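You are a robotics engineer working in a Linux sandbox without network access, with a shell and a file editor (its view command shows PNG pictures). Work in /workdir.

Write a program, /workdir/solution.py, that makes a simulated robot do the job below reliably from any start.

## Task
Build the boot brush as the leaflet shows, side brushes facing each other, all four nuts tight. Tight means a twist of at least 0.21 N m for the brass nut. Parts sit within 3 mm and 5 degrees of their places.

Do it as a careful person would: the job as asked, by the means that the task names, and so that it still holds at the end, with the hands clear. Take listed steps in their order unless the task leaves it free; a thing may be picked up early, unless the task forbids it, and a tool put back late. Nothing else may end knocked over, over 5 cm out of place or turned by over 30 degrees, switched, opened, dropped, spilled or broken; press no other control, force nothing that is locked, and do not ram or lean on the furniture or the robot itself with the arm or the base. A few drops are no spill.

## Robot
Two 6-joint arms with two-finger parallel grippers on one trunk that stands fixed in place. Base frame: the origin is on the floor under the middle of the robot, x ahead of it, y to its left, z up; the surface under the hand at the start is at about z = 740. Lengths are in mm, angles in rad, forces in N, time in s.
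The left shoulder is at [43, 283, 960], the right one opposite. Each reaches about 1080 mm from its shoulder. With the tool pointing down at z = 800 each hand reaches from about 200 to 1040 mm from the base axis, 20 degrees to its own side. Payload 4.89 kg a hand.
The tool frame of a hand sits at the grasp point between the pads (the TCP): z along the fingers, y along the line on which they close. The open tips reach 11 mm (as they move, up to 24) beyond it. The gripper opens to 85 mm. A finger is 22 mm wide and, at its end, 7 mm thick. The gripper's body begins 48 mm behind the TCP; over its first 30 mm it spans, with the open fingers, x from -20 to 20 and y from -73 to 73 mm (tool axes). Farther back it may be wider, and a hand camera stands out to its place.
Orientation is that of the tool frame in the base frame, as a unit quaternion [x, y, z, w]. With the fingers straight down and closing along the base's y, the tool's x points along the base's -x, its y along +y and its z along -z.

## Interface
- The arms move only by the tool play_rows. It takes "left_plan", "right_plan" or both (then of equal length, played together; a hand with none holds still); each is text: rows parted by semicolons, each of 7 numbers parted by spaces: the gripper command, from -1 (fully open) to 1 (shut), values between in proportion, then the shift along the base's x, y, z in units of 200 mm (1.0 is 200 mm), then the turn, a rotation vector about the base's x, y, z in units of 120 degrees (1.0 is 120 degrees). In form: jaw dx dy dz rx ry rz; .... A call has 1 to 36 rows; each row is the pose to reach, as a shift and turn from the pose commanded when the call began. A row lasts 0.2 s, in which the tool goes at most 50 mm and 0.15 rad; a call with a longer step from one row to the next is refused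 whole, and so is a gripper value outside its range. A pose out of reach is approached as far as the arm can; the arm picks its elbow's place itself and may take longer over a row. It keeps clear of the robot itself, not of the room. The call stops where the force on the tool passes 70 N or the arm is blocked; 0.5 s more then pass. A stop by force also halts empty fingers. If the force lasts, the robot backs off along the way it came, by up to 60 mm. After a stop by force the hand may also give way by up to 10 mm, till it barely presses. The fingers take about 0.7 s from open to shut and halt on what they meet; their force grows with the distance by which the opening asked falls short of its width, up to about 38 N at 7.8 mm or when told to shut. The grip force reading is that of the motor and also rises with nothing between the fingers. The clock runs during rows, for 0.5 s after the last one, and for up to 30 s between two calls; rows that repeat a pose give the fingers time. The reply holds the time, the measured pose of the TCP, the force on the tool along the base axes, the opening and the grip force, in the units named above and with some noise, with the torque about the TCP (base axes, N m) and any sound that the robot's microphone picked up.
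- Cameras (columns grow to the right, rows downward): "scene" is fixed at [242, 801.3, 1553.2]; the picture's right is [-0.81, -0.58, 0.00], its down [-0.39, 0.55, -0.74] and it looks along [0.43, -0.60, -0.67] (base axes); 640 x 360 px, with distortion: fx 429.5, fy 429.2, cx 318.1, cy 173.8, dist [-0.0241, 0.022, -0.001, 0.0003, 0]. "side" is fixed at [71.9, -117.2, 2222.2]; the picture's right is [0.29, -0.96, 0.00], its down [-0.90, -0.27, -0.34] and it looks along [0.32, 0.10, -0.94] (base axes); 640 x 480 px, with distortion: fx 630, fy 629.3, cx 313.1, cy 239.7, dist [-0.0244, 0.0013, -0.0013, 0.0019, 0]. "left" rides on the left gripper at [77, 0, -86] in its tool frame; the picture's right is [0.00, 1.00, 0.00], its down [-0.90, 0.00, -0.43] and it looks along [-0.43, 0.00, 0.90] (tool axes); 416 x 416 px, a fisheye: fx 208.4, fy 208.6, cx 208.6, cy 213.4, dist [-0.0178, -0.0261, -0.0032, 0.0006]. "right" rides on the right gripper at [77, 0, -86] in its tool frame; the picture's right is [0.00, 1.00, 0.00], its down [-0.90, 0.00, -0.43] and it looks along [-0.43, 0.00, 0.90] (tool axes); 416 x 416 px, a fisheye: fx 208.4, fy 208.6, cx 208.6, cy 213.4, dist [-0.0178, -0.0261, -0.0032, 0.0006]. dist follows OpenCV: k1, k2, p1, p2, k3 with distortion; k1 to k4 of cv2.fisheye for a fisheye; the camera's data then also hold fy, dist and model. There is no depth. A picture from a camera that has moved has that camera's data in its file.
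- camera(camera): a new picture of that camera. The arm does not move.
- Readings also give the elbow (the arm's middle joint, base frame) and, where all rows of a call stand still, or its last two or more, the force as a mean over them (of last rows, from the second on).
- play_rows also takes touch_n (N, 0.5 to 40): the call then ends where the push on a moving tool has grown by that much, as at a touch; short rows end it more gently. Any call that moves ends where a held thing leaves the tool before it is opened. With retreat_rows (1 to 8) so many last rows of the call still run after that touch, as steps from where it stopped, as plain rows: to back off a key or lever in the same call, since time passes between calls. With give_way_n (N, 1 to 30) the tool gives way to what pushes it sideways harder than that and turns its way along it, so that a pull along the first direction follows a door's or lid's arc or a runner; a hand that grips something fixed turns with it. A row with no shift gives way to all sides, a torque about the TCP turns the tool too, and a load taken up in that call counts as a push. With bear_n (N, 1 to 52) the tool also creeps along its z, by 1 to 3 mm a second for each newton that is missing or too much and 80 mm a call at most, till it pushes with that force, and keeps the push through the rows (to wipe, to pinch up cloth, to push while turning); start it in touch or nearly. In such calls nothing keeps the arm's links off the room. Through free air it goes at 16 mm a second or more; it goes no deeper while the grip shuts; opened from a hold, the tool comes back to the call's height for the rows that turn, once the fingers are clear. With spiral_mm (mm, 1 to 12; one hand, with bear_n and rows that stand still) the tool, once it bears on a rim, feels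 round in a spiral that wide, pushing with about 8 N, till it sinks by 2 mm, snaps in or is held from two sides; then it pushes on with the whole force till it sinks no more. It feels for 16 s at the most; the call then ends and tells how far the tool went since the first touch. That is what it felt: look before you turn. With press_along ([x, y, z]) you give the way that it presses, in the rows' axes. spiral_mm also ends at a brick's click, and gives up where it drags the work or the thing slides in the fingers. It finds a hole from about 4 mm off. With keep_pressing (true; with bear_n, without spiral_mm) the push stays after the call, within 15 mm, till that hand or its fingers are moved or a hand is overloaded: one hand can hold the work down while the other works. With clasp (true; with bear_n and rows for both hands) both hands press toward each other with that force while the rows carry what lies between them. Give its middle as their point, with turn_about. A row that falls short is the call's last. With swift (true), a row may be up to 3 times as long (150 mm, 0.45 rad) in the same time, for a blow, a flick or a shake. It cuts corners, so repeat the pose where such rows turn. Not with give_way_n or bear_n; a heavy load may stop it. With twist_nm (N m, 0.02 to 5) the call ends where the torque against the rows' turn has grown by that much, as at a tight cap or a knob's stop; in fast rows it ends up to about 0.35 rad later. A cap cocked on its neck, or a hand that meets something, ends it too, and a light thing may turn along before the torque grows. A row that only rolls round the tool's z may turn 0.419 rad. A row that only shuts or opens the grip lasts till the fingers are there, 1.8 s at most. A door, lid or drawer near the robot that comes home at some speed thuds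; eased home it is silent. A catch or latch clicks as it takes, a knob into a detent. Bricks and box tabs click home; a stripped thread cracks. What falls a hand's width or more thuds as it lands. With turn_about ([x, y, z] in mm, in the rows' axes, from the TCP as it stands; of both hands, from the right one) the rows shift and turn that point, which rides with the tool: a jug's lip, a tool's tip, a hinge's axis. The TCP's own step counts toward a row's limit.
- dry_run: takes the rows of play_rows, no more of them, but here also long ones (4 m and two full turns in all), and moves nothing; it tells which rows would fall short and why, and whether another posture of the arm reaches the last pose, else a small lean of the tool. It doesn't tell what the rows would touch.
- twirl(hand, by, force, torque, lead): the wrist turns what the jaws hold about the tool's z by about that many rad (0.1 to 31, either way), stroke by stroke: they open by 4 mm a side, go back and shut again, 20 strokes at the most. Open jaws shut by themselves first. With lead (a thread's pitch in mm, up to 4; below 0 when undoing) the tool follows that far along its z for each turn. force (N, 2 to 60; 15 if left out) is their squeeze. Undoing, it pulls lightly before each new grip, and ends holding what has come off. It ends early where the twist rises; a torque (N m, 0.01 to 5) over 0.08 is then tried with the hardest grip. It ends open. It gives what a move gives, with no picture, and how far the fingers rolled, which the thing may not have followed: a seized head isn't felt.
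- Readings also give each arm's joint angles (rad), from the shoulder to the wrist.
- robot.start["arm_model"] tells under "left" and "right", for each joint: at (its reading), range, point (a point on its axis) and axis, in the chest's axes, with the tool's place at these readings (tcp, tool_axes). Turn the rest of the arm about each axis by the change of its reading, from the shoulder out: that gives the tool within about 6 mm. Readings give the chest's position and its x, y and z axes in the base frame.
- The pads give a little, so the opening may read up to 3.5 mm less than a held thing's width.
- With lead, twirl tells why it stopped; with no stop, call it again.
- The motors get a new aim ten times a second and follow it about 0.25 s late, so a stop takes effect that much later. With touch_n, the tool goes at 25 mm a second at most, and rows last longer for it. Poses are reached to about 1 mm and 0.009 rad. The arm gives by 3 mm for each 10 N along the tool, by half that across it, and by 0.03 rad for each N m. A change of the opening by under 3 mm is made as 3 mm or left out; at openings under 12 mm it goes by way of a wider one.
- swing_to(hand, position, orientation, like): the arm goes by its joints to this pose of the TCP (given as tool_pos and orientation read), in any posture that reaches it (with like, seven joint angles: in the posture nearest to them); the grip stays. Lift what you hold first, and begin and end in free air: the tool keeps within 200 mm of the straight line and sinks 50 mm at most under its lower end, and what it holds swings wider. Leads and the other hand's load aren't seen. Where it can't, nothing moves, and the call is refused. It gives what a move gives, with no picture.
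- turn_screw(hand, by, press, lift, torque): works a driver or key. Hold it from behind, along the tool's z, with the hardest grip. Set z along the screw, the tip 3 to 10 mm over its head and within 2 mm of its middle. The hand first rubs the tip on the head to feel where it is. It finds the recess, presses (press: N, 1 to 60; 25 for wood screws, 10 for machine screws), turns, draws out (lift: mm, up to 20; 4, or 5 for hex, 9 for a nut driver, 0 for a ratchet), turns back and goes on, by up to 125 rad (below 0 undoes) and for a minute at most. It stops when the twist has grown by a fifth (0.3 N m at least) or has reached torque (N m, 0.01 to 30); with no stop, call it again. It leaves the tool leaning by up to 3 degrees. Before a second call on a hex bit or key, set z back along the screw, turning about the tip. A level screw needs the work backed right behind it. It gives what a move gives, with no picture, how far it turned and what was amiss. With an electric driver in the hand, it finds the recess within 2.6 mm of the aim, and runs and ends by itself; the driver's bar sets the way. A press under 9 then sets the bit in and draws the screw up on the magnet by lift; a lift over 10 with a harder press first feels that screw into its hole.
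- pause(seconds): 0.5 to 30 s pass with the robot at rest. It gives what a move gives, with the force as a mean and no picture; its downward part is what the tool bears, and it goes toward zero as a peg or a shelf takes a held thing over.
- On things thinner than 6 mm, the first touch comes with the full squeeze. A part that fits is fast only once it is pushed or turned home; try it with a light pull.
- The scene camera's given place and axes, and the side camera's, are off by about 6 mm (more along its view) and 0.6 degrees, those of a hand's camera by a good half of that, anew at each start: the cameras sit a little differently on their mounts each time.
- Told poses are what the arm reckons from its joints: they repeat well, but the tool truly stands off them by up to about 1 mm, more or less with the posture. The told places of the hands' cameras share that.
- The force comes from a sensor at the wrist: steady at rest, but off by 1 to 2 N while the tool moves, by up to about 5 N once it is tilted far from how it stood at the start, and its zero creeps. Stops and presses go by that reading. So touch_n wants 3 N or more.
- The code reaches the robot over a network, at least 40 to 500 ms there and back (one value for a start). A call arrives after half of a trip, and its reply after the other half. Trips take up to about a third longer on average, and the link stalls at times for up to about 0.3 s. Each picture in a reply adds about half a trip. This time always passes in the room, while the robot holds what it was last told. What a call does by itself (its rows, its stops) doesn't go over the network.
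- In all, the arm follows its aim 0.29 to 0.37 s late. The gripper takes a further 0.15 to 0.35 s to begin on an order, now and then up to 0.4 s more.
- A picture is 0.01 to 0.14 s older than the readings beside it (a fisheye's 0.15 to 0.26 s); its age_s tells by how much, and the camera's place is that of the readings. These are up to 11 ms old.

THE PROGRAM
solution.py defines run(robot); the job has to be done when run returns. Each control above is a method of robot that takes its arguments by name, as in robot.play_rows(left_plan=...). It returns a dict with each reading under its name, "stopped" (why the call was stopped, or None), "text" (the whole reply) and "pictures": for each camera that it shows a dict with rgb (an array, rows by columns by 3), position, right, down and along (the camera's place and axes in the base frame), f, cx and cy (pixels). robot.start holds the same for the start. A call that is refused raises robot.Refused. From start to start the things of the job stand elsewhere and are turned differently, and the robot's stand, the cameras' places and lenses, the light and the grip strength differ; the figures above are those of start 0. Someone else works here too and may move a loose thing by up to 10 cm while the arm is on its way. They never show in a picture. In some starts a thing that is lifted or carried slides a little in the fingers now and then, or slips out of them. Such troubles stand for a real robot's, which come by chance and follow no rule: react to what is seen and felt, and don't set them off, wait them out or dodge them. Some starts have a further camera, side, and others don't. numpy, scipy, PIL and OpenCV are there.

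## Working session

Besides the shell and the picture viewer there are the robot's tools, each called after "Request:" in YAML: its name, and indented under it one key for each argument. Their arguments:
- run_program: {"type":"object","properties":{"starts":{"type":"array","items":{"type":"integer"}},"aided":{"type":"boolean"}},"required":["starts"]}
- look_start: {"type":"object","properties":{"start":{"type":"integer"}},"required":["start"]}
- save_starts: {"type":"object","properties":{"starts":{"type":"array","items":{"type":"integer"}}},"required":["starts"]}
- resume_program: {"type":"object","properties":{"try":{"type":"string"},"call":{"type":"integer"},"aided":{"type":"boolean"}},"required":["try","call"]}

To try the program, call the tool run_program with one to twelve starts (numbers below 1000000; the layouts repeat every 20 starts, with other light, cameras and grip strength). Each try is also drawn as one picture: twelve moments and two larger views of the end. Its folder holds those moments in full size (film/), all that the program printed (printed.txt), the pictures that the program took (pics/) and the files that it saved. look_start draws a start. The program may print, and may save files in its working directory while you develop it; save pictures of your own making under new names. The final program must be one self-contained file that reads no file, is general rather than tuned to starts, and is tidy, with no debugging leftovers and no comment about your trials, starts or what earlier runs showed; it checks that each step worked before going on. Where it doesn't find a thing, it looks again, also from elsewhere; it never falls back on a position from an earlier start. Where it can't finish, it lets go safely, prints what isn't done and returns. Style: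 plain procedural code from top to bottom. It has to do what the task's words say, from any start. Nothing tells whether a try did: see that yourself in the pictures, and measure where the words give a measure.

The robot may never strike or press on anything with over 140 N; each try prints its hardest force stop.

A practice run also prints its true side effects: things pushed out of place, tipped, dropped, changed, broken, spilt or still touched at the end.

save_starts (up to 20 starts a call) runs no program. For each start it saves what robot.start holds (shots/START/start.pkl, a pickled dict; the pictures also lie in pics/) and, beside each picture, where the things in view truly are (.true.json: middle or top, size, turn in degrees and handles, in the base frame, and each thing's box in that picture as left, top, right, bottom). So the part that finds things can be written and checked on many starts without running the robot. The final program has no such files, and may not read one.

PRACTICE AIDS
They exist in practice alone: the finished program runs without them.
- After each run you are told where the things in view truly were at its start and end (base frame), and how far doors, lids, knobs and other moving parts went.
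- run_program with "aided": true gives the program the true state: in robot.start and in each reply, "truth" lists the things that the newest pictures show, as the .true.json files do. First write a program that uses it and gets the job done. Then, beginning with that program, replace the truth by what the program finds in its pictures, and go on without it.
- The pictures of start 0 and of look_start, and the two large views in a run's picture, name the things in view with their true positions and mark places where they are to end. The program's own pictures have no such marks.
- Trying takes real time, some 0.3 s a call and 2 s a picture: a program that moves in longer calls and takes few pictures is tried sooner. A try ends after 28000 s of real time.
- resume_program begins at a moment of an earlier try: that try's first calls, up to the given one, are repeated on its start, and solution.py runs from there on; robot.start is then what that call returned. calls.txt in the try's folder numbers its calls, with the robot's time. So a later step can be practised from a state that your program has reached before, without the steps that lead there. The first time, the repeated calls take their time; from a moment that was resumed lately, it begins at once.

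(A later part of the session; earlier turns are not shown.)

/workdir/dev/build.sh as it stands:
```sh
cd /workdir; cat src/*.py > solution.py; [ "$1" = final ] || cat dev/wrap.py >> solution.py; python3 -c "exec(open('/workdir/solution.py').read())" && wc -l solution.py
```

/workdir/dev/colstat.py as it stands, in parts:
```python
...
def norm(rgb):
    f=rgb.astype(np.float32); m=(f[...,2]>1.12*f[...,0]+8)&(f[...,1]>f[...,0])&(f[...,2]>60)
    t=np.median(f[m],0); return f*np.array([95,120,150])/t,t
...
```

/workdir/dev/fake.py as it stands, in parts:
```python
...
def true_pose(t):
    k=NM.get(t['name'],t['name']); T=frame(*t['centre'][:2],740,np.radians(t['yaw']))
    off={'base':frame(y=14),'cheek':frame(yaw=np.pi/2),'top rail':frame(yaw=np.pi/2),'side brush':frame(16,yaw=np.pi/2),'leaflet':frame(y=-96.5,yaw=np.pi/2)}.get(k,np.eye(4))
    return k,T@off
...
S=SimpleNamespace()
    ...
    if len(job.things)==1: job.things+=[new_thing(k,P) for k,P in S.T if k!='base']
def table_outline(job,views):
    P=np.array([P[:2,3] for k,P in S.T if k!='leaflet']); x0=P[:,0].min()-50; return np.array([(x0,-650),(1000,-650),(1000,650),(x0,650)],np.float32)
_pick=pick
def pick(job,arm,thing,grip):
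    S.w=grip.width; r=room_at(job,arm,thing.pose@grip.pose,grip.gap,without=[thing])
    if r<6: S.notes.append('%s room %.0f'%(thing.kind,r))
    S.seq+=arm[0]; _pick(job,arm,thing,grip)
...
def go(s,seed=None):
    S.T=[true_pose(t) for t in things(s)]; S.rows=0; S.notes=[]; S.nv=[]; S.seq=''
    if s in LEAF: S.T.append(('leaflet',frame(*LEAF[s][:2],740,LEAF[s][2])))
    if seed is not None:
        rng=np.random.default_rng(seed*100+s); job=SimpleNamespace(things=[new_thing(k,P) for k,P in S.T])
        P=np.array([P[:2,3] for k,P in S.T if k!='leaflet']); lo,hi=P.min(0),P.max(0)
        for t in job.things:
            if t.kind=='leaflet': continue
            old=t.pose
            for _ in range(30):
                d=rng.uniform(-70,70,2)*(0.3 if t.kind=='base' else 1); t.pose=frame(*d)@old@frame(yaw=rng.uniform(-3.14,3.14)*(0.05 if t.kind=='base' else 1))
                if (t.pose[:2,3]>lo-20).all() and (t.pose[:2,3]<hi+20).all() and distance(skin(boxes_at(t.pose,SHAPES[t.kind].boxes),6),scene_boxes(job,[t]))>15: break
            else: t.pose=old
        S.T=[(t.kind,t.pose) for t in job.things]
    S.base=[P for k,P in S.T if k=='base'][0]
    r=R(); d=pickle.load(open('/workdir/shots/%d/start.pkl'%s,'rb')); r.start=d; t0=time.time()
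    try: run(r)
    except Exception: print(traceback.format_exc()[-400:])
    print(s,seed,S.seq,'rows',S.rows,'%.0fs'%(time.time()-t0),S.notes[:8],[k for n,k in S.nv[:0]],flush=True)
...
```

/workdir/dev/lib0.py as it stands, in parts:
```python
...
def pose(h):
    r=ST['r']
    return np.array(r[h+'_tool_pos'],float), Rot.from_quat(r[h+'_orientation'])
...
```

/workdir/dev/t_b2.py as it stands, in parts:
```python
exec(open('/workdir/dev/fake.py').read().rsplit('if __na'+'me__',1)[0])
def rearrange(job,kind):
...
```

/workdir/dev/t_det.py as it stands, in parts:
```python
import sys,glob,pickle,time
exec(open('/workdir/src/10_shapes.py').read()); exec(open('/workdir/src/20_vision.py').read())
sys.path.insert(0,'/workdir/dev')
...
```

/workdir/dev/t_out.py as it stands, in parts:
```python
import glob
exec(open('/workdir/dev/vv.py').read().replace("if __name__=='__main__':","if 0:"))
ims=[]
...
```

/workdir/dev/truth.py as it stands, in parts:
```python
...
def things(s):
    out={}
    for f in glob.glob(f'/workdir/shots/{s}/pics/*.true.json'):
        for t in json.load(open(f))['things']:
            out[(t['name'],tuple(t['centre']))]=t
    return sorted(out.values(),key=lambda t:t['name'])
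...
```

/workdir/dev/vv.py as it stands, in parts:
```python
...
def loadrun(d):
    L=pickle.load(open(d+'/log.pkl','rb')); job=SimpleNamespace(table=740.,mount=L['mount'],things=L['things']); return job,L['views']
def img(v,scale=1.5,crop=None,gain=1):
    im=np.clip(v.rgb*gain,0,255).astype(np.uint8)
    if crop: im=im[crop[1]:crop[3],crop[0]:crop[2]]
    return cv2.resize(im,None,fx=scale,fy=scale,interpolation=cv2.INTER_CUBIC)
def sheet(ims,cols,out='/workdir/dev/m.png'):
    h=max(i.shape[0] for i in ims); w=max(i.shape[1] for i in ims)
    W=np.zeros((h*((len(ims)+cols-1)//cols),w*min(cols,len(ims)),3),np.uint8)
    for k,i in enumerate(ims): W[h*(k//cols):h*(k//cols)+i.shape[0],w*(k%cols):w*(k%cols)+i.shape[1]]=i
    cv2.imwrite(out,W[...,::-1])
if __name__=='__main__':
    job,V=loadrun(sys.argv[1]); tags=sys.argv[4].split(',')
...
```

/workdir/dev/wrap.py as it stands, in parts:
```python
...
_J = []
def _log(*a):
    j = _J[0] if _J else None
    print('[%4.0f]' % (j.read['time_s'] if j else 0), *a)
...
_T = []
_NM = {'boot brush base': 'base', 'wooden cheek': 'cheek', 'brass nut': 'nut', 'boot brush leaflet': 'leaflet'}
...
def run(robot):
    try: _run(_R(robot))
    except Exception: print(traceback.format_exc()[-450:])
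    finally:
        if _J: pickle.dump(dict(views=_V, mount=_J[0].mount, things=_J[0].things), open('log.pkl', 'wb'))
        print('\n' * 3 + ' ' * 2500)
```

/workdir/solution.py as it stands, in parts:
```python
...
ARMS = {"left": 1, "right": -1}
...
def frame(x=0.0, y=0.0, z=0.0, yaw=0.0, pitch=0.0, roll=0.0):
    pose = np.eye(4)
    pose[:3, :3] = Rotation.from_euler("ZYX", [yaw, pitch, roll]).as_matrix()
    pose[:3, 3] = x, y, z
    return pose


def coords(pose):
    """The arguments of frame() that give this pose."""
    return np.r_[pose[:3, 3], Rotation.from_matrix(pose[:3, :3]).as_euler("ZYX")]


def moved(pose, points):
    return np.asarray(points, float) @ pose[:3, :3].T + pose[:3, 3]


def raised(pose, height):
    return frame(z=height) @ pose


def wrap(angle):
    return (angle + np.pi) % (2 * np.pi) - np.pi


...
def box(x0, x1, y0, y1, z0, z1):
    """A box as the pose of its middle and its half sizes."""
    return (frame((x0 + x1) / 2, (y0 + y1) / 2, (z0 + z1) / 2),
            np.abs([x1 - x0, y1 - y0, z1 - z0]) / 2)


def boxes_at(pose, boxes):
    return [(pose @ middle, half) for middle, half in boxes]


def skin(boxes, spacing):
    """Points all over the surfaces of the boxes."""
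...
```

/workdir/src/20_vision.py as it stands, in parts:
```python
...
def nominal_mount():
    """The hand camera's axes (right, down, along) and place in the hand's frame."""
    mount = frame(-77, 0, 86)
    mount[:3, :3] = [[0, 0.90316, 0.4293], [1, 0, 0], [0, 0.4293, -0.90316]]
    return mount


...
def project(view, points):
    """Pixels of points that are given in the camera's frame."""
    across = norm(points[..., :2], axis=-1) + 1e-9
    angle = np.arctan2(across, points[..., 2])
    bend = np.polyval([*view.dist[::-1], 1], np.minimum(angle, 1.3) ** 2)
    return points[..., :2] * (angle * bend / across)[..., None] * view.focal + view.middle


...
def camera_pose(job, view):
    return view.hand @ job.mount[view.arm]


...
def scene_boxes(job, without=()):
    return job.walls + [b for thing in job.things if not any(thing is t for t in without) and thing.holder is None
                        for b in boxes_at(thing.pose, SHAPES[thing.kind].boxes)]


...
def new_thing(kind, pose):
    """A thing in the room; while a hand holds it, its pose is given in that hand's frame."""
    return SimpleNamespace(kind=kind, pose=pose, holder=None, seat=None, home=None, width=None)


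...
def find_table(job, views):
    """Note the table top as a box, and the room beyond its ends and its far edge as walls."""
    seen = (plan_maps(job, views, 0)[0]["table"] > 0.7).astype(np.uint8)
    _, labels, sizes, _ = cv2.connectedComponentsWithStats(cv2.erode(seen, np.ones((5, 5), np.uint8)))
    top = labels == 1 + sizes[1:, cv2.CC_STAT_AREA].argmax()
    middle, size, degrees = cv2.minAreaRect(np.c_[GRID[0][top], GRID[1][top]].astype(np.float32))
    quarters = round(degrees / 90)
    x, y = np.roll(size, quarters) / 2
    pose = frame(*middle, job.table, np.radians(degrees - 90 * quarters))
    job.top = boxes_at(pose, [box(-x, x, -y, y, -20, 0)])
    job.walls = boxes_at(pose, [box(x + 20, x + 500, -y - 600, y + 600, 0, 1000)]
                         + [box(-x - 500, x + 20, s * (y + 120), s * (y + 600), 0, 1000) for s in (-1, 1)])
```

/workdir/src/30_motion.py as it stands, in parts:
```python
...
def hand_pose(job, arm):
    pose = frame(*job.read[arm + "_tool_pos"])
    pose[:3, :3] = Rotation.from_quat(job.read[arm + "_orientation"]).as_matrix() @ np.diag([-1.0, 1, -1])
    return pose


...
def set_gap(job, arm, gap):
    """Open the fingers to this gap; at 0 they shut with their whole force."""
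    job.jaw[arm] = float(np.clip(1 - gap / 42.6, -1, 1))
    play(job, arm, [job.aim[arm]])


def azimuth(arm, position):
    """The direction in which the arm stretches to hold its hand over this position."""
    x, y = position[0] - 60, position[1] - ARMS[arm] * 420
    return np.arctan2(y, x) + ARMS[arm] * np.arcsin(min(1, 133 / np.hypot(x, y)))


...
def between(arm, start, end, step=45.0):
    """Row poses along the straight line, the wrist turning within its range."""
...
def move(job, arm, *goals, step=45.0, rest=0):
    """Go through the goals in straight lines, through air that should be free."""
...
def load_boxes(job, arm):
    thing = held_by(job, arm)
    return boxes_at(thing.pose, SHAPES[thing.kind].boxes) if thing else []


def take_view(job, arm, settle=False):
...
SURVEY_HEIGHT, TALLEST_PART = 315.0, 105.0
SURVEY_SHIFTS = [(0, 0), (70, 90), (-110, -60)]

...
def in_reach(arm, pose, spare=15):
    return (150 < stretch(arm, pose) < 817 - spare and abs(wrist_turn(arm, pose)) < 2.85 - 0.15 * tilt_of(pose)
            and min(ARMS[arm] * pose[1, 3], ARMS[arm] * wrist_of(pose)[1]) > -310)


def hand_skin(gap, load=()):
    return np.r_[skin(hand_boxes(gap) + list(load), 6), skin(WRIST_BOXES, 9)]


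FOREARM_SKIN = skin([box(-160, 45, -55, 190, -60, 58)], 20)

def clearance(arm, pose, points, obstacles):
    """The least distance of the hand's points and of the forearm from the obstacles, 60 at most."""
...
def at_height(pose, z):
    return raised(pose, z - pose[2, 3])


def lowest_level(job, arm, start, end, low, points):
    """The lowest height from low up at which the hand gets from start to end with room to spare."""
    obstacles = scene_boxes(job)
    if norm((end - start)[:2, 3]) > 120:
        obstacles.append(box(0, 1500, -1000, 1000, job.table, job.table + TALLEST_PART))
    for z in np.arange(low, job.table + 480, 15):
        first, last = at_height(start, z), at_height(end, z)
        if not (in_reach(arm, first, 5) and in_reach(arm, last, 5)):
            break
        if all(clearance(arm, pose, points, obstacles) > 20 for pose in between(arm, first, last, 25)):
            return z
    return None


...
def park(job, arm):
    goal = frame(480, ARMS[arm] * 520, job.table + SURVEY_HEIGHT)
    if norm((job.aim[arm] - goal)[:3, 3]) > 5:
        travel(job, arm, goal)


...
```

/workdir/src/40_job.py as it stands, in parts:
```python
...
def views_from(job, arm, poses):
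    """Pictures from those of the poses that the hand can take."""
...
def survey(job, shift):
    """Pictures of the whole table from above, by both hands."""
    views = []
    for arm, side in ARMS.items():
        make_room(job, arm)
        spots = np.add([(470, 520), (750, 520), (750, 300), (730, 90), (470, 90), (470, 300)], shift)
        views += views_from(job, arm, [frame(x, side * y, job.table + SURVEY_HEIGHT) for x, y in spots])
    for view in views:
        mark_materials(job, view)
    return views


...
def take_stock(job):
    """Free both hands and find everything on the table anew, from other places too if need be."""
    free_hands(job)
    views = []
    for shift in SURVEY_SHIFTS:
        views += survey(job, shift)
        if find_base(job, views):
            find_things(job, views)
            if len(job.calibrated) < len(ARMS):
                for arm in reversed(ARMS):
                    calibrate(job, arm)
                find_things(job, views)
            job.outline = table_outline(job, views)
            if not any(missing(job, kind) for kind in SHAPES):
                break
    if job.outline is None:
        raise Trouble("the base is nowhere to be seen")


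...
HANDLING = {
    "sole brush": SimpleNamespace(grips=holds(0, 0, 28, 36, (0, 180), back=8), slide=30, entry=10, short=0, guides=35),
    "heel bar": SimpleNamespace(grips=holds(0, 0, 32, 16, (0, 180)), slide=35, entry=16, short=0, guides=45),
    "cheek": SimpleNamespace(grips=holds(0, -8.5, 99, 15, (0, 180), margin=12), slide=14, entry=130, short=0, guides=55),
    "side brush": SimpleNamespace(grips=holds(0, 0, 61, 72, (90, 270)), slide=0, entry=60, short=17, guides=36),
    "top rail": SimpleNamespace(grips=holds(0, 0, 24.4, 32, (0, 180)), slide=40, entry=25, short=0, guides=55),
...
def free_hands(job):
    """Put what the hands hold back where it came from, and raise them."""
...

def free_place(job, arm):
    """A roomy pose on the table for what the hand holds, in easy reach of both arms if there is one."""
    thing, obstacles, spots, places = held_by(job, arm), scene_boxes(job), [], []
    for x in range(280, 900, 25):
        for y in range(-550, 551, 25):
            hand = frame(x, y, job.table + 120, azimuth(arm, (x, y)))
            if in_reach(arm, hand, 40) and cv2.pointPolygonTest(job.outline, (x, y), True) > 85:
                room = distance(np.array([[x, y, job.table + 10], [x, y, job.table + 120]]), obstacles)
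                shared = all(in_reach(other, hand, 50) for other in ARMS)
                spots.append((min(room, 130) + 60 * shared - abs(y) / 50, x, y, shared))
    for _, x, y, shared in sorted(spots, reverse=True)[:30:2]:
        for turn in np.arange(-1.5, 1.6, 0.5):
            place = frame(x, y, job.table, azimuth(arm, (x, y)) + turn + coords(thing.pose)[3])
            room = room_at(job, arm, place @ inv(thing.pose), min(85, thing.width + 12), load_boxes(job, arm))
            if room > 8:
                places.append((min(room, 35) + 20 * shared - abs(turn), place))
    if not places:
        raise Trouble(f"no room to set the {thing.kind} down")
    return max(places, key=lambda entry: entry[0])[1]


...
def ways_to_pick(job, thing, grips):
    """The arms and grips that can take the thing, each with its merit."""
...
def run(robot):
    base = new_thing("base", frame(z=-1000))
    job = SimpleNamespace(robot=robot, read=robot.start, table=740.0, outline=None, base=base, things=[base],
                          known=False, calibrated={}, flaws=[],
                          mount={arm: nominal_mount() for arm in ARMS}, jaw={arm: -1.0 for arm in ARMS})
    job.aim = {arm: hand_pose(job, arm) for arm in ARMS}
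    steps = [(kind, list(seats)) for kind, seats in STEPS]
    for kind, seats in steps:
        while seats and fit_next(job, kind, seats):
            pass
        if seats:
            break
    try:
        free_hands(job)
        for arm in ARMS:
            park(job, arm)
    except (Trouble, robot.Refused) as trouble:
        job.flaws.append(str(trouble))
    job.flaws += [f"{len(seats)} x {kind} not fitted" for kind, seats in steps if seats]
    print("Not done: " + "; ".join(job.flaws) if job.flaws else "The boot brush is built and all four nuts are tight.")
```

View /workdir/dev/m.png

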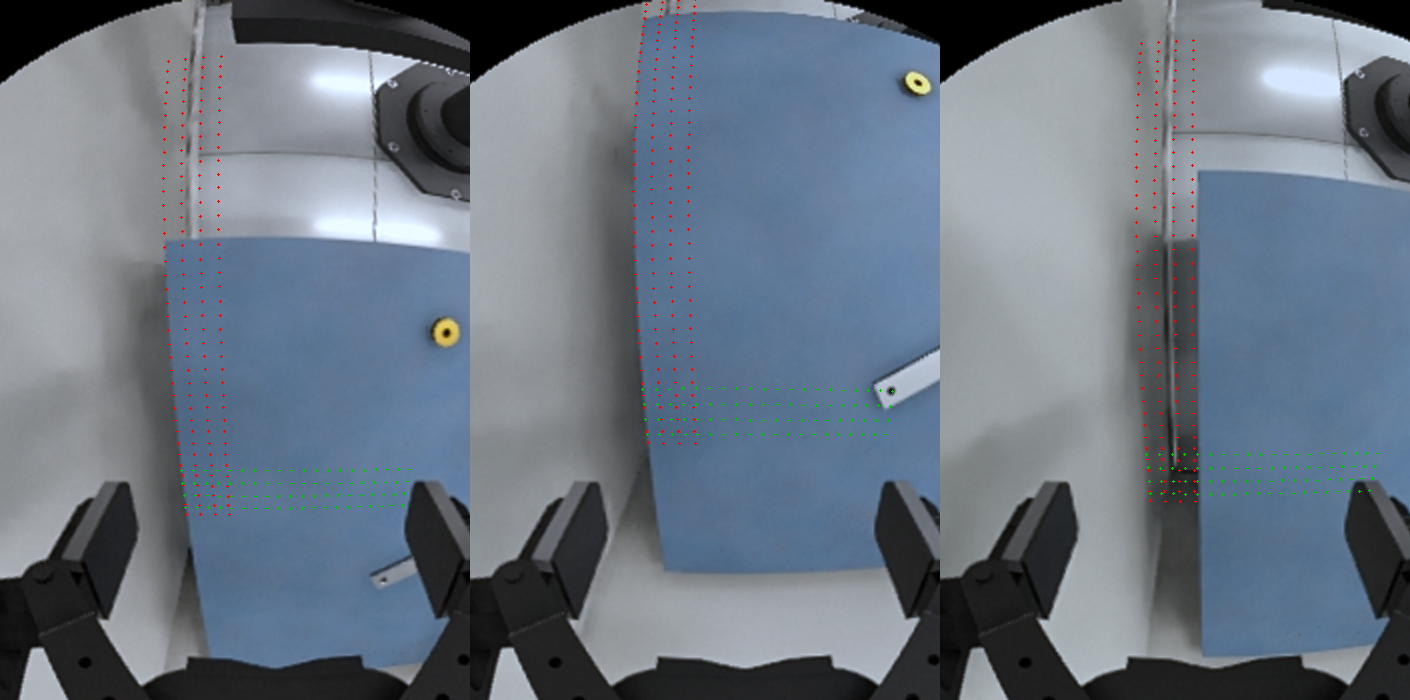

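```bash
cd /workdir && python3 - <<'E'
p='src/20_vision.py'; s=open(p).read()
s=s.replace('''    job.walls = boxes_at(pose, [box(x + 20, x + 500, -y - 600, y + 600, 0, 1000)]
                         + [box(-x - 500, x + 20, s * (y + 120), s * (y + 600), 0, 1000) for s in (-1, 1)])''','''    job.walls = boxes_at(pose, [box(x + 80, x + 600, -y - 600, y + 600, 0, 1000)]
                         + [box(-x - 500, x + 80, s * (y + 100), s * (y + 600), 0, 1000) for s in (-1, 1)])''')
open(p,'w').write(s)
p='src/30_motion.py'; s=open(p).read()
s=s.replace("skin([box(-160, 45, -55, 190, -60, 58)], 20)","skin([box(-160, 45, -55, 55, -60, 58), box(-160, -45, 55, 180, -60, 58)], 20)")
s=s.replace("goal = frame(480, ARMS[arm] * 520, job.table + SURVEY_HEIGHT)","goal = frame(370, ARMS[arm] * 500, job.table + SURVEY_HEIGHT)")
s=s.replace("SURVEY_SHIFTS = [(0, 0), (70, 90), (-110, -60)]","SURVEY_SHIFTS = [(0, 0), (70, 110), (-110, -60)]")
s=s.replace('''        first, last = at_height(start, z), at_height(end, z)
        if not (in_reach(arm, first, 5) and in_reach(arm, last, 5)):
            break
        if all(clearance(arm, pose, points, obstacles) > 20 for pose in between(arm, first, last, 25)):
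            return z''','''        way = between(arm, at_height(start, z), at_height(end, z), 25)
        if not all(in_reach(arm, pose, 5) for pose in [at_height(start, z), *way]):
            break
        if all(clearance(arm, pose, points, obstacles) > 20 for pose in way):
            return z''')
open(p,'w').write(s)
p='src/40_job.py'; s=open(p).read()
s=s.replace("[(470, 520), (750, 520), (750, 300), (730, 90), (470, 90), (470, 300)]","[(470, 450), (750, 450), (750, 270), (730, 90), (470, 90), (470, 270)]")
s=s.replace('''        views += survey(job, shift)
        if find_base''','''        views += survey(job, shift)
        find_table(job, views)
        if find_base''')
s=s.replace('''            job.outline = table_outline(job, views)
''','')
s=s.replace("    if job.outline is None:\n","    if not job.calibrated:\n")
s=s.replace("cv2.pointPolygonTest(job.outline, (x, y), True) > 85","over_table(job, (x, y), 85)")
s=s.replace("outline=None, base=base","top=[], walls=[], base=base")
s=s.replace('''def free_place(job, arm):''','''def over_table(job, point, margin):
    middle, half = job.top[0]
    return (np.abs(moved(inv(middle), (*point[:2], 0)))[:2] < half[:2] - margin).all()


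def free_place(job, arm):''')
open(p,'w').write(s)
p='dev/fake.py'; s=open(p).read()
old=s[s.index("def table_outline"):s.index("_pick=pick")]
s=s.replace(old,'''TAB={0:(395,-615),1:(397,-762),2:(245,-615),3:(295,-565),4:(245,-665),5:(345,-612),6:(245,-615),7:(295,-762),8:(397,-615),9:(345,-662),10:(295,-715),11:(295,-615),12:(295,-665),13:(447,-760),14:(445,-615),15:(397,-615),16:(397,-662),17:(295,-712),18:(295,-665),19:(395,-615)}
def find_table(job,views):
    x0,y0=TAB[S.s%20]; x,y=343,694; pose=frame(x0+x,y0+y,740)
    job.top=boxes_at(pose,[box(-x,x,-y,y,-20,0)]); job.walls=boxes_at(pose,[box(x+80,x+600,-y-600,y+600,0,1000)]+[box(-x-500,x+80,s*(y+100),s*(y+600),0,1000) for s in (-1,1)])
''')
s=s.replace("S.T=[true_pose(t) for t in things(s)];","S.s=s; S.T=[true_pose(t) for t in things(s)];").replace("job=SimpleNamespace(things=[","job=SimpleNamespace(walls=[],things=[")
open(p,'w').write(s)
p='dev/vv.py'; s=open(p).read()
s=s.replace("things=L['things']);","things=L['things'],walls=[],top=L.get('top',[]));")
open(p,'w').write(s)
p='dev/wrap.py'; s=open(p).read()
s=s.replace("things=_J[0].things)","things=_J[0].things, top=_J[0].top)")
open(p,'w').write(s)
E
cat > dev/h_drop.py <<'E'


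# ---- practice harness: drop parts and photograph them
def orbit(job, arm, point, top, stances):
    poses = []
    for yaw, back in stances:
        for h in (60, 110, 170):
            P = frame(*point[:2], top + h, yaw + azimuth(arm, point)) @ frame(-back)
            if in_reach(arm, P) and clearance(arm, P, hand_skin(85), scene_boxes(job)) > 20:
                poses.append(P); break
    return views_from(job, arm, poses)
def _run(robot):
    base = new_thing("base", frame(z=-1000))
    job = SimpleNamespace(robot=robot, read=robot.start, table=740.0, top=[], walls=[], base=base, things=[base], known=False, calibrated={}, flaws=[],
                          mount={arm: nominal_mount() for arm in ARMS}, jaw={arm: -1.0 for arm in ARMS})
    job.aim = {arm: hand_pose(job, arm) for arm in ARMS}
    take_stock(job)
    rng = np.random.default_rng(int(abs(job.base.pose[0, 3] * 100)))
    todo = [t for k in ('nut', 'heel bar', 'cheek', 'sole brush', 'side brush', 'nut', 'cheek', 'sole brush', 'side brush', 'top rail') for t in [k]]
    for kind in todo:
        try:
            ways = [(w, t) for t in job.things if t.kind == kind and not getattr(t, 'fell', 0) for w in ways_to_pick(job, t, HANDLING[kind].grips)]
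            if not ways: continue
            (_, arm, grip), thing = max(ways, key=lambda w: w[0][0])
            pick(job, arm, thing, grip)
            pts = hand_skin(60, load_boxes(job, arm)); c = coords(job.aim[arm])
            for _ in range(30):
                P = frame(c[0], c[1], c[2] + rng.uniform(40, 110), c[3], rng.uniform(-.5, .5), rng.choice([-1, 1]) * rng.uniform(.3, .9))
                if in_reach(arm, P) and all(clearance(arm, q, pts, scene_boxes(job)) > 8 for q in between(arm, at_height(job.aim[arm], P[2, 3]), P)): break
            else: P = raised(job.aim[arm], 100)
            move(job, arm, at_height(job.aim[arm], P[2, 3]), P)
            thing.holder = None; thing.fell = 1; thing.pose = thing.home
            set_gap(job, arm, 85); robot.pause(seconds=1.5)
            move(job, arm, raised(P, 40), frame(c[0], c[1], max(P[2, 3] + 40, 960), c[3]), rest=2)
            take_view(job, arm)
            u = min([u for u in _T[0] if _NM.get(u['name'], u['name']) == kind], key=lambda u: norm(np.array(u['centre'][:2]) - c[:2]))
            thing.pose = frame(*u['centre'][:2], 740, np.radians(u['yaw'])) @ frame(yaw=np.pi / 2 * (kind in ('cheek', 'top rail', 'side brush')))
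            vs = orbit(job, arm, u['centre'], max(u['foot_top_z'][1], 775), [(-2.3, 70), (-0.8, 70), (0.8, 70), (2.3, 70), (1.5, -50)])
            _log('FELL', kind, u['centre'], u['yaw'], u['tilt'], u['foot_top_z'], [v.id for v in vs])
        except Trouble as e:
            _log('Looking', e); free_hands(job)
    free_hands(job)
    _log('SURVEY', [v.id for v in survey(job, (0, 0))])
E
python3 dev/fake.py - 3 7 13 2 19 1; cat src/*.py dev/wrap.py dev/h_drop.py > solution.py; python3 -c "exec(open('solution.py').read())"
```

```text
3 None rllllrlrlrlrll rows 2674 12s [] []
7 None rlllrrrrlrrrrr rows 2507 11s [] []
13 None rlllrlrrrlrrrr rows 2540 11s ['side brush room 6', 'nut room 5'] []
2 None rllllrlrrlllrr rows 2526 12s [] []
19 None lllllrlrlllllrrr rows 2668 18s ['SET heel bar [505. 275.]', 'SET side brush [505. 275.]'] []
1 None llllrlrrrlrrrr rows 2506 11s [] []
```

Request:
run_program:
  starts: [0,2,4,5,7,9]
  aided: true

```text
start 0: the program ran to its end; ended at 712 s after 382 calls; force stops 0; side effects: none; picture: runs/017_start0/film.png
truly, at the start (base frame, mm): boot brush base middle [633.0, 89.0, 817.0], turned -90.0 degrees; sole brush middle [448.0, 237.0, 760.0], turned 97.0 degrees; sole brush middle [612.0, 318.0, 760.0], turned -88.0 degrees; sole brush middle [705.0, 301.0, 760.0], turned 5.0 degrees; heel bar middle [668.0, 477.0, 757.0], turned 135.0 degrees; wooden cheek middle [662.0, -230.0, 792.0], turned 98.0 degrees; side brush middle [479.0, -174.0, 769.0], turned 114.0 degrees; top rail middle [730.0, -399.0, 744.0], turned -35.0 degrees; wooden cheek middle [507.0, 377.0, 792.0], turned -55.0 degrees; side brush middle [722.0, -149.0, 769.0], turned 103.0 degrees; top rail middle [901.0, 450.0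, 744.0], turned 177.0 degrees; brass nut middle [476.0, -306.0, 747.0], turned 42.0 degrees; brass nut middle [594.0, -163.0, 747.0], turned -101.0 degrees; brass nut middle [478.0, -3.0, 747.0], turned -80.0 degrees; brass nut middle [497.0, -56.0, 747.0], turned -21.0 degrees; boot brush leaflet middle [890.0, 90.0, 873.0], turned -89.0 degrees
truly, at the end (base frame, mm): boot brush base middle [633.0, 89.0, 817.0], turned -90.0 degrees; sole brush middle [431.0, 230.0, 760.0], turned 124.0 degrees; sole brush middle [612.0, 318.0, 760.0], turned -88.0 degrees; sole brush middle [722.0, 243.0, 760.0], turned -5.0 degrees; heel bar middle [655.0, 472.0, 748.0], turned 139.0 degrees; wooden cheek middle [510.0, -360.0, 792.0], turned 152.0 degrees; side brush middle [458.0, -63.0, 771.0], turned 32.0 degrees; top rail middle [713.0, -417.0, 744.0], turned -36.0 degrees; wooden cheek middle [486.0, 384.0, 756.0], turned 0.0 degrees; side brush middle [759.0, -90.0, 772.0], turned 131.0 degrees; top rail middle [901.0, 450.0, 744.0], turned 177.0 degrees; brass nut middle [466.0, -310.0, 747.0], turned 142.0 degrees; brass nut middle [620.0, -334.0, 755.0], turned 146.0 degrees; brass nut middle [478.0, -3.0, 747.0], turned -79.0 degrees; brass nut middle [497.0, -56.0, 747.0], turned -21.0 degrees

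start 2: the program ran to its end; ended at 207 s after 86 calls; force stops 0; side effects: none; picture: runs/017_start2/film.png
truly, at the start (base frame, mm): boot brush base middle [475.0, 80.0, 817.0], turned -90.0 degrees; sole brush middle [299.0, 30.0, 760.0], turned 66.0 degrees; sole brush middle [435.0, 323.0, 760.0], turned -75.0 degrees; sole brush middle [531.0, 278.0, 760.0], turned 101.0 degrees; heel bar middle [346.0, 301.0, 757.0], turned 84.0 degrees; wooden cheek middle [474.0, -111.0, 792.0], turned -62.0 degrees; side brush middle [351.0, -222.0, 769.0], turned -84.0 degrees; top rail middle [404.0, -315.0, 744.0], turned 106.0 degrees; wooden cheek middle [562.0, 437.0, 792.0], turned 95.0 degrees; side brush middle [673.0, -255.0, 769.0], turned -35.0 degrees; top rail middle [635.0, 562.0, 744.0], turned 77.0 degrees; brass nut middle [311.0, -67.0, 747.0], turned -22.0 degrees; brass nut middle [627.0, -138.0, 747.0], turned -95.0 degrees; brass nut middle [487.0, -230.0, 747.0], turned -22.0 degrees; brass nut middle [284.0, -133.0, 747.0], turned 19.0 degrees; boot brush leaflet middle [806.0, 52.0, 873.0], turned -87.0 degrees
truly, at the end (base frame, mm): boot brush base middle [475.0, 80.0, 817.0], turned -90.0 degrees; sole brush middle [299.0, 30.0, 760.0], turned 66.0 degrees; sole brush middle [435.0, 323.0, 760.0], turned -75.0 degrees; sole brush middle [531.0, 278.0, 760.0], turned 101.0 degrees; heel bar middle [346.0, 301.0, 757.0], turned 84.0 degrees; wooden cheek middle [474.0, -111.0, 792.0], turned -62.0 degrees; side brush middle [351.0, -222.0, 769.0], turned -84.0 degrees; top rail middle [404.0, -315.0, 744.0], turned 106.0 degrees; wooden cheek middle [562.0, 437.0, 792.0], turned 95.0 degrees; side brush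 middle [673.0, -255.0, 769.0], turned -35.0 degrees; top rail middle [635.0, 562.0, 744.0], turned 77.0 degrees; brass nut middle [318.0, -144.0, 747.0], turned -41.0 degrees; brass nut middle [627.0, -138.0, 747.0], turned -95.0 degrees; brass nut middle [487.0, -230.0, 747.0], turned -22.0 degrees; brass nut middle [284.0, -133.0, 747.0], turned 19.0 degrees

start 4: the program ran to its end; ended at 742 s after 398 calls; force stops 0; side effects: none; picture: runs/017_start4/film.png
truly, at the start (base frame, mm): boot brush base middle [485.0, -58.0, 817.0], turned -90.0 degrees; sole brush middle [307.0, 169.0, 760.0], turned -51.0 degrees; sole brush middle [602.0, 248.0, 760.0], turned -176.0 degrees; sole brush middle [437.0, 357.0, 760.0], turned 114.0 degrees; heel bar middle [578.0, 144.0, 757.0], turned 73.0 degrees; wooden cheek middle [608.0, -395.0, 792.0], turned -73.0 degrees; side brush middle [415.0, -259.0, 769.0], turned 116.0 degrees; top rail middle [566.0, -509.0, 744.0], turned -99.0 degrees; wooden cheek middle [414.0, 175.0, 792.0], turned -4.0 degrees; side brush middle [521.0, -275.0, 769.0], turned 100.0 degrees; top rail middle [543.0, 525.0, 744.0], turned -164.0 degrees; brass nut middle [632.0, -24.0, 747.0], turned -136.0 degrees; brass nut middle [444.0, -379.0, 747.0], turned 122.0 degrees; brass nut middle [663.0, -237.0, 747.0], turned 131.0 degrees; brass nut middle [623.0, -84.0, 747.0], turned 49.0 degrees; boot brush leaflet middle [820.0, -7.0, 873.0], turned -90.0 degrees
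truly, at the end (base frame, mm): boot brush base middle [485.0, -58.0, 817.0], turned -90.0 degrees; sole brush middle [380.0, 125.0, 758.0], turned -59.0 degrees; sole brush middle [588.0, 276.0, 760.0], turned -172.0 degrees; sole brush middle [437.0, 357.0, 760.0], turned 114.0 degrees; heel bar middle [525.0, 142.0, 748.0], turned 109.0 degrees; wooden cheek middle [632.0, -424.0, 756.0], turned -70.0 degrees; side brush middle [419.0, -206.0, 777.0], turned 90.0 degrees; top rail middle [566.0, -509.0, 744.0], turned -99.0 degrees; wooden cheek middle [354.0, 18.0, 810.0], turned -15.0 degrees; side brush middle [597.0, -298.0, 762.0], turned 22.0 degrees; top rail middle [568.0, 530.0, 744.0], turned 15.0 degrees; brass nut middle [632.0, -24.0, 747.0], turned -136.0 degrees; brass nut middle [464.0, -368.0, 747.0], turned -70.0 degrees; brass nut middle [748.0, -495.0, 747.0], turned -6.0 degrees; brass nut middle [623.0, -84.0, 747.0], turned 49.0 degrees

start 5: the program ran to its end; ended at 767 s after 395 calls; force stops 0; side effects: boot sole on the floor; picture: runs/017_start5/film.png
truly, at the start (base frame, mm): boot brush base middle [575.0, 80.0, 817.0], turned -90.0 degrees; sole brush middle [556.0, 335.0, 760.0], turned -90.0 degrees; sole brush middle [407.0, 171.0, 760.0], turned -53.0 degrees; sole brush middle [429.0, 300.0, 760.0], turned -107.0 degrees; heel bar middle [560.0, 452.0, 757.0], turned 168.0 degrees; wooden cheek middle [564.0, -190.0, 792.0], turned -173.0 degrees; side brush middle [734.0, 169.0, 769.0], turned 15.0 degrees; top rail middle [452.0, -178.0, 744.0], turned -148.0 degrees; wooden cheek middle [626.0, 562.0, 792.0], turned 59.0 degrees; side brush middle [467.0, -331.0, 769.0], turned -39.0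 degrees; top rail middle [670.0, 332.0, 744.0], turned -48.0 degrees; brass nut middle [425.0, -69.0, 747.0], turned 152.0 degrees; brass nut middle [607.0, -373.0, 747.0], turned -5.0 degrees; brass nut middle [685.0, -195.0, 747.0], turned -102.0 degrees; brass nut middle [667.0, -328.0, 747.0], turned 65.0 degrees; boot brush leaflet middle [915.0, 50.0, 873.0], turned -89.0 degrees
truly, at the end (base frame, mm): boot brush base middle [575.0, 80.0, 817.0], turned -90.0 degrees; sole brush middle [476.0, 359.0, 758.0], turned -56.0 degrees; sole brush middle [-266.0, 640.0, 18.0], turned 156.0 degrees; sole brush middle [425.0, 298.0, 760.0], turned -104.0 degrees; heel bar middle [577.0, 494.0, 748.0], turned 165.0 degrees; wooden cheek middle [433.0, -174.0, 764.0], turned 31.0 degrees; side brush middle [779.0, 237.0, 762.0], turned 34.0 degrees; top rail middle [451.0, -178.0, 744.0], turned -147.0 degrees; wooden cheek middle [650.0, 542.0, 792.0], turned 66.0 degrees; side brush middle [634.0, -351.0, 772.0], turned -151.0 degrees; top rail middle [684.0, 322.0, 744.0], turned -56.0 degrees; brass nut middle [373.0, 2.0, 747.0], turned -88.0 degrees; brass nut middle [607.0, -374.0, 747.0], turned -5.0 degrees; brass nut middle [685.0, -195.0, 747.0], turned -102.0 degrees; brass nut middle [691.0, -375.0, 747.0], turned 44.0 degrees

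start 7: the program ran to its end; ended at 735 s after 388 calls; force stops 0; side effects: boot sole was dropped, not set down; boot nut was dropped, not set down; boot cheek was dropped, not set down; boot rail was dropped, not set down; picture: runs/017_start7/film.png
truly, at the start (base frame, mm): boot brush base middle [525.0, -70.0, 817.0], turned -90.0 degrees; sole brush middle [683.0, 305.0, 760.0], turned 76.0 degrees; sole brush middle [494.0, 127.0, 760.0], turned -131.0 degrees; sole brush middle [604.0, 146.0, 760.0], turned -67.0 degrees; heel bar middle [732.0, 186.0, 757.0], turned 11.0 degrees; wooden cheek middle [610.0, -371.0, 792.0], turned 84.0 degrees; side brush middle [676.0, -287.0, 769.0], turned -67.0 degrees; top rail middle [662.0, -519.0, 744.0], turned -164.0 degrees; wooden cheek middle [359.0, 117.0, 792.0], turned -163.0 degrees; side brush middle [499.0, -560.0, 769.0], turned 119.0 degrees; top rail middle [558.0, 415.0, 744.0], turned -53.0 degrees; brass nut middle [444.0, -234.0, 747.0], turned -67.0 degrees; brass nut middle [360.0, -348.0, 747.0], turned 173.0 degrees; brass nut middle [662.0, -86.0, 747.0], turned 114.0 degrees; brass nut middle [482.0, -398.0, 747.0], turned 93.0 degrees; boot brush leaflet middle [872.0, -112.0, 873.0], turned -92.0 degrees
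truly, at the end (base frame, mm): boot brush base middle [525.0, -70.0, 817.0], turned -90.0 degrees; sole brush middle [682.0, 339.0, 760.0], turned 57.0 degrees; sole brush middle [520.0, 156.0, 760.0], turned -152.0 degrees; sole brush middle [576.0, 130.0, 760.0], turned -122.0 degrees; heel bar middle [633.0, 250.0, 748.0], turned 18.0 degrees; wooden cheek middle [709.0, -511.0, 762.0], turned 16.0 degrees; side brush middle [671.0, -354.0, 762.0], turned -38.0 degrees; top rail middle [662.0, -520.0, 744.0], turned -164.0 degrees; wooden cheek middle [381.0, 121.0, 756.0], turned 12.0 degrees; side brush middle [332.0, -530.0, 769.0], turned 63.0 degrees; top rail middle [594.0, 349.0, 744.0], turned 139.0 degrees; brass nut middle [444.0, -234.0, 747.0], turned -67.0 degrees; brass nut middle [362.0, -416.0, 747.0], turned 173.0 degrees; brass nut middle [662.0, -86.0, 747.0], turned 114.0 degrees; brass nut middle [567.0, -412.0, 747.0], turned -40.0 degrees

start 9: the program ran to its end; ended at 720 s after 388 calls; force stops 0; side effects: boot side on the floor; boot nut was dropped, not set down; boot cheek was dropped, not set down; boot side was dropped, not set down; boot heel was dropped, not set down; picture: runs/017_start9/film.png
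truly, at the start (base frame, mm): boot brush base middle [575.0, 30.0, 817.0], turned -90.0 degrees; sole brush middle [501.0, 403.0, 760.0], turned 179.0 degrees; sole brush middle [719.0, 522.0, 760.0], turned 14.0 degrees; sole brush middle [594.0, 263.0, 760.0], turned -74.0 degrees; heel bar middle [732.0, 251.0, 757.0], turned -121.0 degrees; wooden cheek middle [655.0, -250.0, 792.0], turned 83.0 degrees; side brush middle [651.0, -178.0, 769.0], turned 85.0 degrees; top rail middle [464.0, -213.0, 744.0], turned -145.0 degrees; wooden cheek middle [663.0, 393.0, 792.0], turned 104.0 degrees; side brush middle [515.0, -411.0, 769.0], turned 158.0 degrees; top rail middle [452.0, 237.0, 744.0], turned 140.0 degrees; brass nut middle [722.0, 2.0, 747.0], turned 143.0 degrees; brass nut middle [739.0, -111.0, 747.0], turned 33.0 degrees; brass nut middle [592.0, -313.0, 747.0], turned -112.0 degrees; brass nut middle [390.0, -7.0, 747.0], turned 41.0 degrees; boot brush leaflet middle [899.0, -59.0, 873.0], turned -97.0 degrees
truly, at the end (base frame, mm): boot brush base middle [575.0, 30.0, 817.0], turned -90.0 degrees; sole brush middle [469.0, 331.0, 758.0], turned -165.0 degrees; sole brush middle [656.0, 489.0, 760.0], turned 17.0 degrees; sole brush middle [594.0, 263.0, 760.0], turned -74.0 degrees; heel bar middle [684.0, 315.0, 748.0], turned -82.0 degrees; wooden cheek middle [612.0, -223.0, 792.0], turned 69.0 degrees; side brush middle [606.0, -169.0, 772.0], turned 67.0 degrees; top rail middle [472.0, -207.0, 744.0], turned -145.0 degrees; wooden cheek middle [642.0, 369.0, 779.0], turned 71.0 degrees; side brush middle [369.0, -69.0, 22.0], turned 84.0 degrees; top rail middle [452.0, 237.0, 744.0], turned 140.0 degrees; brass nut middle [722.0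, 2.0, 747.0], turned 143.0 degrees; brass nut middle [700.0, -215.0, 747.0], turned 42.0 degrees; brass nut middle [592.0, -313.0, 747.0], turned -112.0 degrees; brass nut middle [41.0, 152.0, 61.0], turned 160.0 degrees
```

```bash
cd /workdir && for s in 0 2 4 5 7 9; do echo == $s; grep -E "FELL|Looking|SURVEY|Error|STOP|Trouble" runs/017_start$s/printed.txt | cut -c1-170; done
```

```text
== 0
[ 176] FELL nut [466.0, -310.0, 747.0] 142.0 180 [740.0, 754.0] [29, 30, 31, 32, 33]
[ 234] FELL heel bar [655.0, 472.0, 748.0] 139.0 90 [740.0, 756.0] [39, 40, 41, 42, 43]
[ 296] FELL cheek [510.0, -360.0, 792.0] 152.0 180 [740.0, 845.0] [49, 50, 51, 52, 53]
[ 358] FELL sole brush [722.0, 243.0, 760.0] -5.0 180 [740.0, 781.0] [59, 60, 61, 62, 63]
[ 414] FELL side brush [458.0, -63.0, 771.0] 32.0 90 [740.0, 801.0] [69, 70, 71, 72, 73]
[ 474] FELL nut [497.0, -56.0, 747.0] -21.0 0 [740.0, 754.0] [79, 80, 81, 82, 83]
[ 534] FELL cheek [486.0, 384.0, 756.0] 0.0 90 [740.0, 772.0] [89, 90, 91, 92, 93]
[ 547] Looking the sole brush is not where it was
[ 614] FELL side brush [759.0, -90.0, 772.0] 131.0 90 [731.0, 813.0] [102, 103, 104, 105, 106]
[ 668] FELL top rail [713.0, -417.0, 744.0] -36.0 0 [740.0, 748.0] [112, 113, 114, 115, 116]
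[ 712] SURVEY [117, 118, 119, 120, 121, 122, 123, 124, 125, 126, 127, 128]
== 2
[ 206] Looking the left hand did not get through: out of reach
_log('Looking', e); free_hands(job)
    raise Trouble(f"the {arm} hand did not get through: {stopped or 'out of reach'}")
<run_path>.Trouble: the left hand did not get through: out of reach
== 4
[ 176] FELL nut [623.0, -84.0, 747.0] 49.0 0 [740.0, 754.0] [29, 30, 31, 32, 33]
[ 236] FELL heel bar [525.0, 142.0, 748.0] 109.0 90 [740.0, 756.0] [39, 40, 41, 42, 43]
[ 295] FELL cheek [632.0, -424.0, 756.0] -70.0 90 [740.0, 772.0] [49, 50, 51, 52, 53]
[ 353] FELL sole brush [588.0, 276.0, 760.0] -172.0 0 [740.0, 781.0] [59, 60, 61, 62, 63]
[ 407] FELL side brush [419.0, -206.0, 777.0] 90.0 67 [739.0, 816.0] [69, 70, 71, 72, 73]
[ 466] FELL nut [464.0, -368.0, 747.0] -70.0 180 [740.0, 754.0] [79, 80, 81, 82, 83]
[ 523] FELL cheek [354.0, 18.0, 810.0] -15.0 90 [740.0, 880.0] [89, 90, 91, 92, 93]
[ 583] FELL sole brush [380.0, 125.0, 758.0] -59.0 94 [739.0, 777.0] [99, 100, 101, 102, 103]
[ 639] FELL side brush [597.0, -298.0, 762.0] 22.0 90 [740.0, 784.0] [109, 110, 111, 112, 113]
[ 700] FELL top rail [568.0, 530.0, 744.0] 15.0 180 [740.0, 748.0] [119, 120, 121, 122, 123]
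[ 742] SURVEY [124, 125, 126, 127, 128, 129, 130, 131, 132, 133, 134, 135]
== 5
[ 184] FELL nut [691.0, -375.0, 747.0] 44.0 180 [740.0, 754.0] [29, 30, 31, 32, 33]
[ 242] FELL heel bar [577.0, 494.0, 748.0] 165.0 90 [740.0, 756.0] [39, 40, 41, 42, 43]
[ 296] FELL cheek [650.0, 542.0, 792.0] 66.0 0 [740.0, 845.0] [49, 50, 51, 52, 53]
[ 355] FELL sole brush [429.0, 300.0, 760.0] -107.0 0 [740.0, 781.0] [59, 60, 61, 62, 63]
[ 413] FELL side brush [779.0, 237.0, 762.0] 34.0 90 [740.0, 784.0] [69, 70, 71, 72, 73]
[ 471] FELL nut [373.0, 2.0, 747.0] -88.0 180 [740.0, 754.0] [79, 80, 81, 82, 83]
[ 537] FELL cheek [433.0, -174.0, 764.0] 31.0 90 [748.0, 780.0] [89, 90, 91, 92, 93]
[ 603] FELL sole brush [476.0, 359.0, 758.0] -56.0 94 [739.0, 777.0] [99, 100, 101, 102, 103]
[ 661] FELL side brush [634.0, -351.0, 772.0] -151.0 96 [740.0, 804.0] [109, 110, 111, 112, 113]
[ 722] FELL top rail [684.0, 322.0, 744.0] -56.0 0 [740.0, 748.0] [119, 120, 121, 122, 123]
[ 766] SURVEY [124, 125, 126, 127, 128, 129, 130, 131, 132, 133, 134, 135]
== 7
[ 171] Looking the right hand did not get through: out of reach
[ 233] FELL heel bar [633.0, 250.0, 748.0] 18.0 90 [740.0, 756.0] [36, 37, 38, 39, 40]
[ 293] FELL cheek [709.0, -511.0, 762.0] 16.0 90 [740.0, 783.0] [46, 47, 48, 49, 50]
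[ 349] FELL sole brush [520.0, 156.0, 760.0] -153.0 0 [740.0, 781.0] [56, 57, 58, 59, 60]
[ 407] FELL side brush [332.0, -530.0, 769.0] 63.0 180 [740.0, 799.0] [66, 67, 68, 69, 70]
[ 461] FELL nut [567.0, -412.0, 747.0] -40.0 180 [740.0, 754.0] [76, 77, 78, 79, 80]
[ 523] FELL cheek [381.0, 121.0, 756.0] 12.0 90 [740.0, 772.0] [86, 87, 88, 89, 90]
[ 575] FELL sole brush [576.0, 130.0, 760.0] -122.0 0 [740.0, 781.0] [95, 96, 97, 98, 99]
[ 631] FELL side brush [671.0, -354.0, 762.0] -38.0 90 [740.0, 784.0] [105, 106, 107, 108, 109]
[ 691] FELL top rail [594.0, 349.0, 744.0] 139.0 180 [740.0, 748.0] [115, 116, 117, 118, 119]
[ 735] SURVEY [120, 121, 122, 123, 124, 125, 126, 127, 128, 129, 130, 131]
== 9
[ 177] FELL nut [722.0, 2.0, 747.0] 143.0 0 [740.0, 754.0] [29, 30, 31, 32, 33]
[ 233] FELL heel bar [685.0, 315.0, 748.0] -83.0 90 [740.0, 756.0] [39, 40, 41, 42, 43]
[ 285] FELL cheek [641.0, 369.0, 779.0] 71.0 79 [740.0, 819.0] [49, 50, 51, 52, 53]
[ 338] FELL sole brush [656.0, 489.0, 760.0] 17.0 0 [740.0, 781.0] [59, 60, 61, 62, 63]
[ 396] FELL side brush [651.0, -178.0, 769.0] 85.0 0 [740.0, 799.0] [69, 70, 71, 72, 73]
[ 450] FELL nut [700.0, -214.0, 747.0] 41.0 0 [740.0, 754.0] [79, 80, 81, 82, 83]
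[ 504] FELL cheek [611.0, -223.0, 792.0] 69.0 0 [740.0, 845.0] [89, 90, 91, 92, 93]
[ 560] FELL sole brush [455.0, 383.0, 758.0] -166.0 94 [739.0, 777.0] [98, 99, 100, 101, 102]
[ 622] FELL side brush [606.0, -169.0, 772.0] 67.0 90 [731.0, 813.0] [108, 109, 110, 111, 112]
[ 678] FELL top rail [472.0, -207.0, 744.0] -145.0 0 [740.0, 748.0] [116, 117, 118, 119, 120]
[ 720] SURVEY [121, 122, 123, 124, 125, 126, 127, 128, 129, 130, 131, 132]
```

```bash
cd /workdir && cut -c1-200 runs/017_start2/printed.txt | grep -v '^\s*$' | tail -22; tail -8 runs/017_start2/calls.txt; cut -c1-200 runs/017_start7/printed.txt | sed -n 7,16p
python3 - <<'E'
import re,glob
exec(open('/workdir/dev/vv.py').read().replace("if __name__=='__main__':","if 0:"))
F=[]
for d in sorted(glob.glob('runs/017_*')):
    for l in open(d+'/printed.txt'):
        m=re.search(r'FELL ([a-z ]+) (\[.*?\]) (\S+) (\S+) (\[.*?\]) (\[.*\])',l)
        if m: F.append((d,m[1],eval(m[2]),float(m[3]),int(m[4]),eval(m[5]),eval(m[6])))
pickle.dump(F,open('dev/fell.pkl','wb'))
ims=[];C={}
for d,k,c,yaw,tilt,z,ids in F:
    if k not in('heel bar','nut') or tilt==0: continue
    if d not in C: C[d]=loadrun(d)
    job,V=C[d]
    for i in ids[:4]:
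        v=V[i]; v.rgb=v.rgb.astype(np.float32); half=70 if k=='heel bar' else 28
        p=project(v,moved(inv(camera_pose(job,v)),c)); x0,y0=np.clip((p-half).astype(int),0,416-2*half)
        ims.append((k,img(v,80/half,(x0,y0,x0+2*half,y0+2*half),1.2)))
sheet([i for k,i in ims if k=='heel bar']+[i for k,i in ims if k=='nut'],8)
E
```

```text
[   0] STOCK
[  56] base True [487.79  73.11 739.99 -90.03]
[  56] found [('side brush', 358, -238, 6), ('nut', 631, -137, 0), ('top rail', 409, -313, 16), ('side brush', 691, -263, 56), ('sole brush', 433, 315, 105), ('sole brush', 298, 23, 65), ('sole brush'
[  99] mount right 6 [488.43  79.66 739.35 -90.11] [-1.37 -0.89 -4.75  0.21 -0.04  0.3 ] 0.94
[ 140] mount left 6 [488.95  79.97 740.46 -89.93] [ 4.11  1.48 -4.76  0.06  0.49 -0.3 ] 0.95
[ 140] found [] missing []
[ 140] PICK left nut [311.32 -66.8   -0.01] grip [  0.   0.  26. -45.   0.   0.]
[ 157]   fit nut v [24, 25, 26] d [-0.18 -0.08  0.   -0.01] m 0.99
[ 157]   fit nut v [26] d [ 0.29  0.2   0.   -0.  ] m 1.00
[ 169]   true [-0.  -0.2  0. ] tilt 0
[ 169]   held nut v 27 d 0.18 gap 30.0
[ 206] Looking the left hand did not get through: out of reach
_log('Looking', e); free_hands(job)
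                        ~~~~~~~~~~^^^^^
  File "solution.py", line 983, in free_hands
    rise(job, arm)
    ~~~~^^^^^^^^^^
  File "solution.py", line 777, in rise
    return move(job, arm, at_height(start, z), step=20)
  File "solution.py", line 667, in move
    raise Trouble(f"the {arm} hand did not get through: {stopped or 'out of reach'}")
<run_path>.Trouble: the left hand did not get through: out of reach
79 191.7 s play_rows
80 192.1 s camera
81 196.8 s play_rows
82 197.2 s camera
83 202.0 s play_rows
84 202.4 s camera
85 205.6 s play_rows
86 206.9 s play_rows
[ 119] PICK right nut [ 359.63 -347.71   -0.  ] grip [ 0.  0. 26.  0.  0.  0.]
[ 134]   fit nut v [24, 25, 26] d [-0.19 -0.01 -0.   -0.01] m 0.96
[ 134]   fit nut v [26] d [-0.01  0.11  0.   -0.  ] m 1.00
[ 144]   true [0.5 0.3 0. ] tilt 1
[ 144]   held nut v 27 d 0.29 gap 29.7
[ 171] Looking the right hand did not get through: out of reach
[ 176] PICK left heel bar [731.45 186.4   10.52] grip [ 0.  0. 32.  0.  0.  0.]
[ 188]   fit heel bar v [31, 32, 33] d [ 0.75 -0.67 -0.    0.49] m 0.82
[ 188]   fit heel bar v [33] d [ 0.06  0.05  0.   -0.03] m 0.99
[ 198]   true [-0.3  0.2  0.4] tilt 0
```

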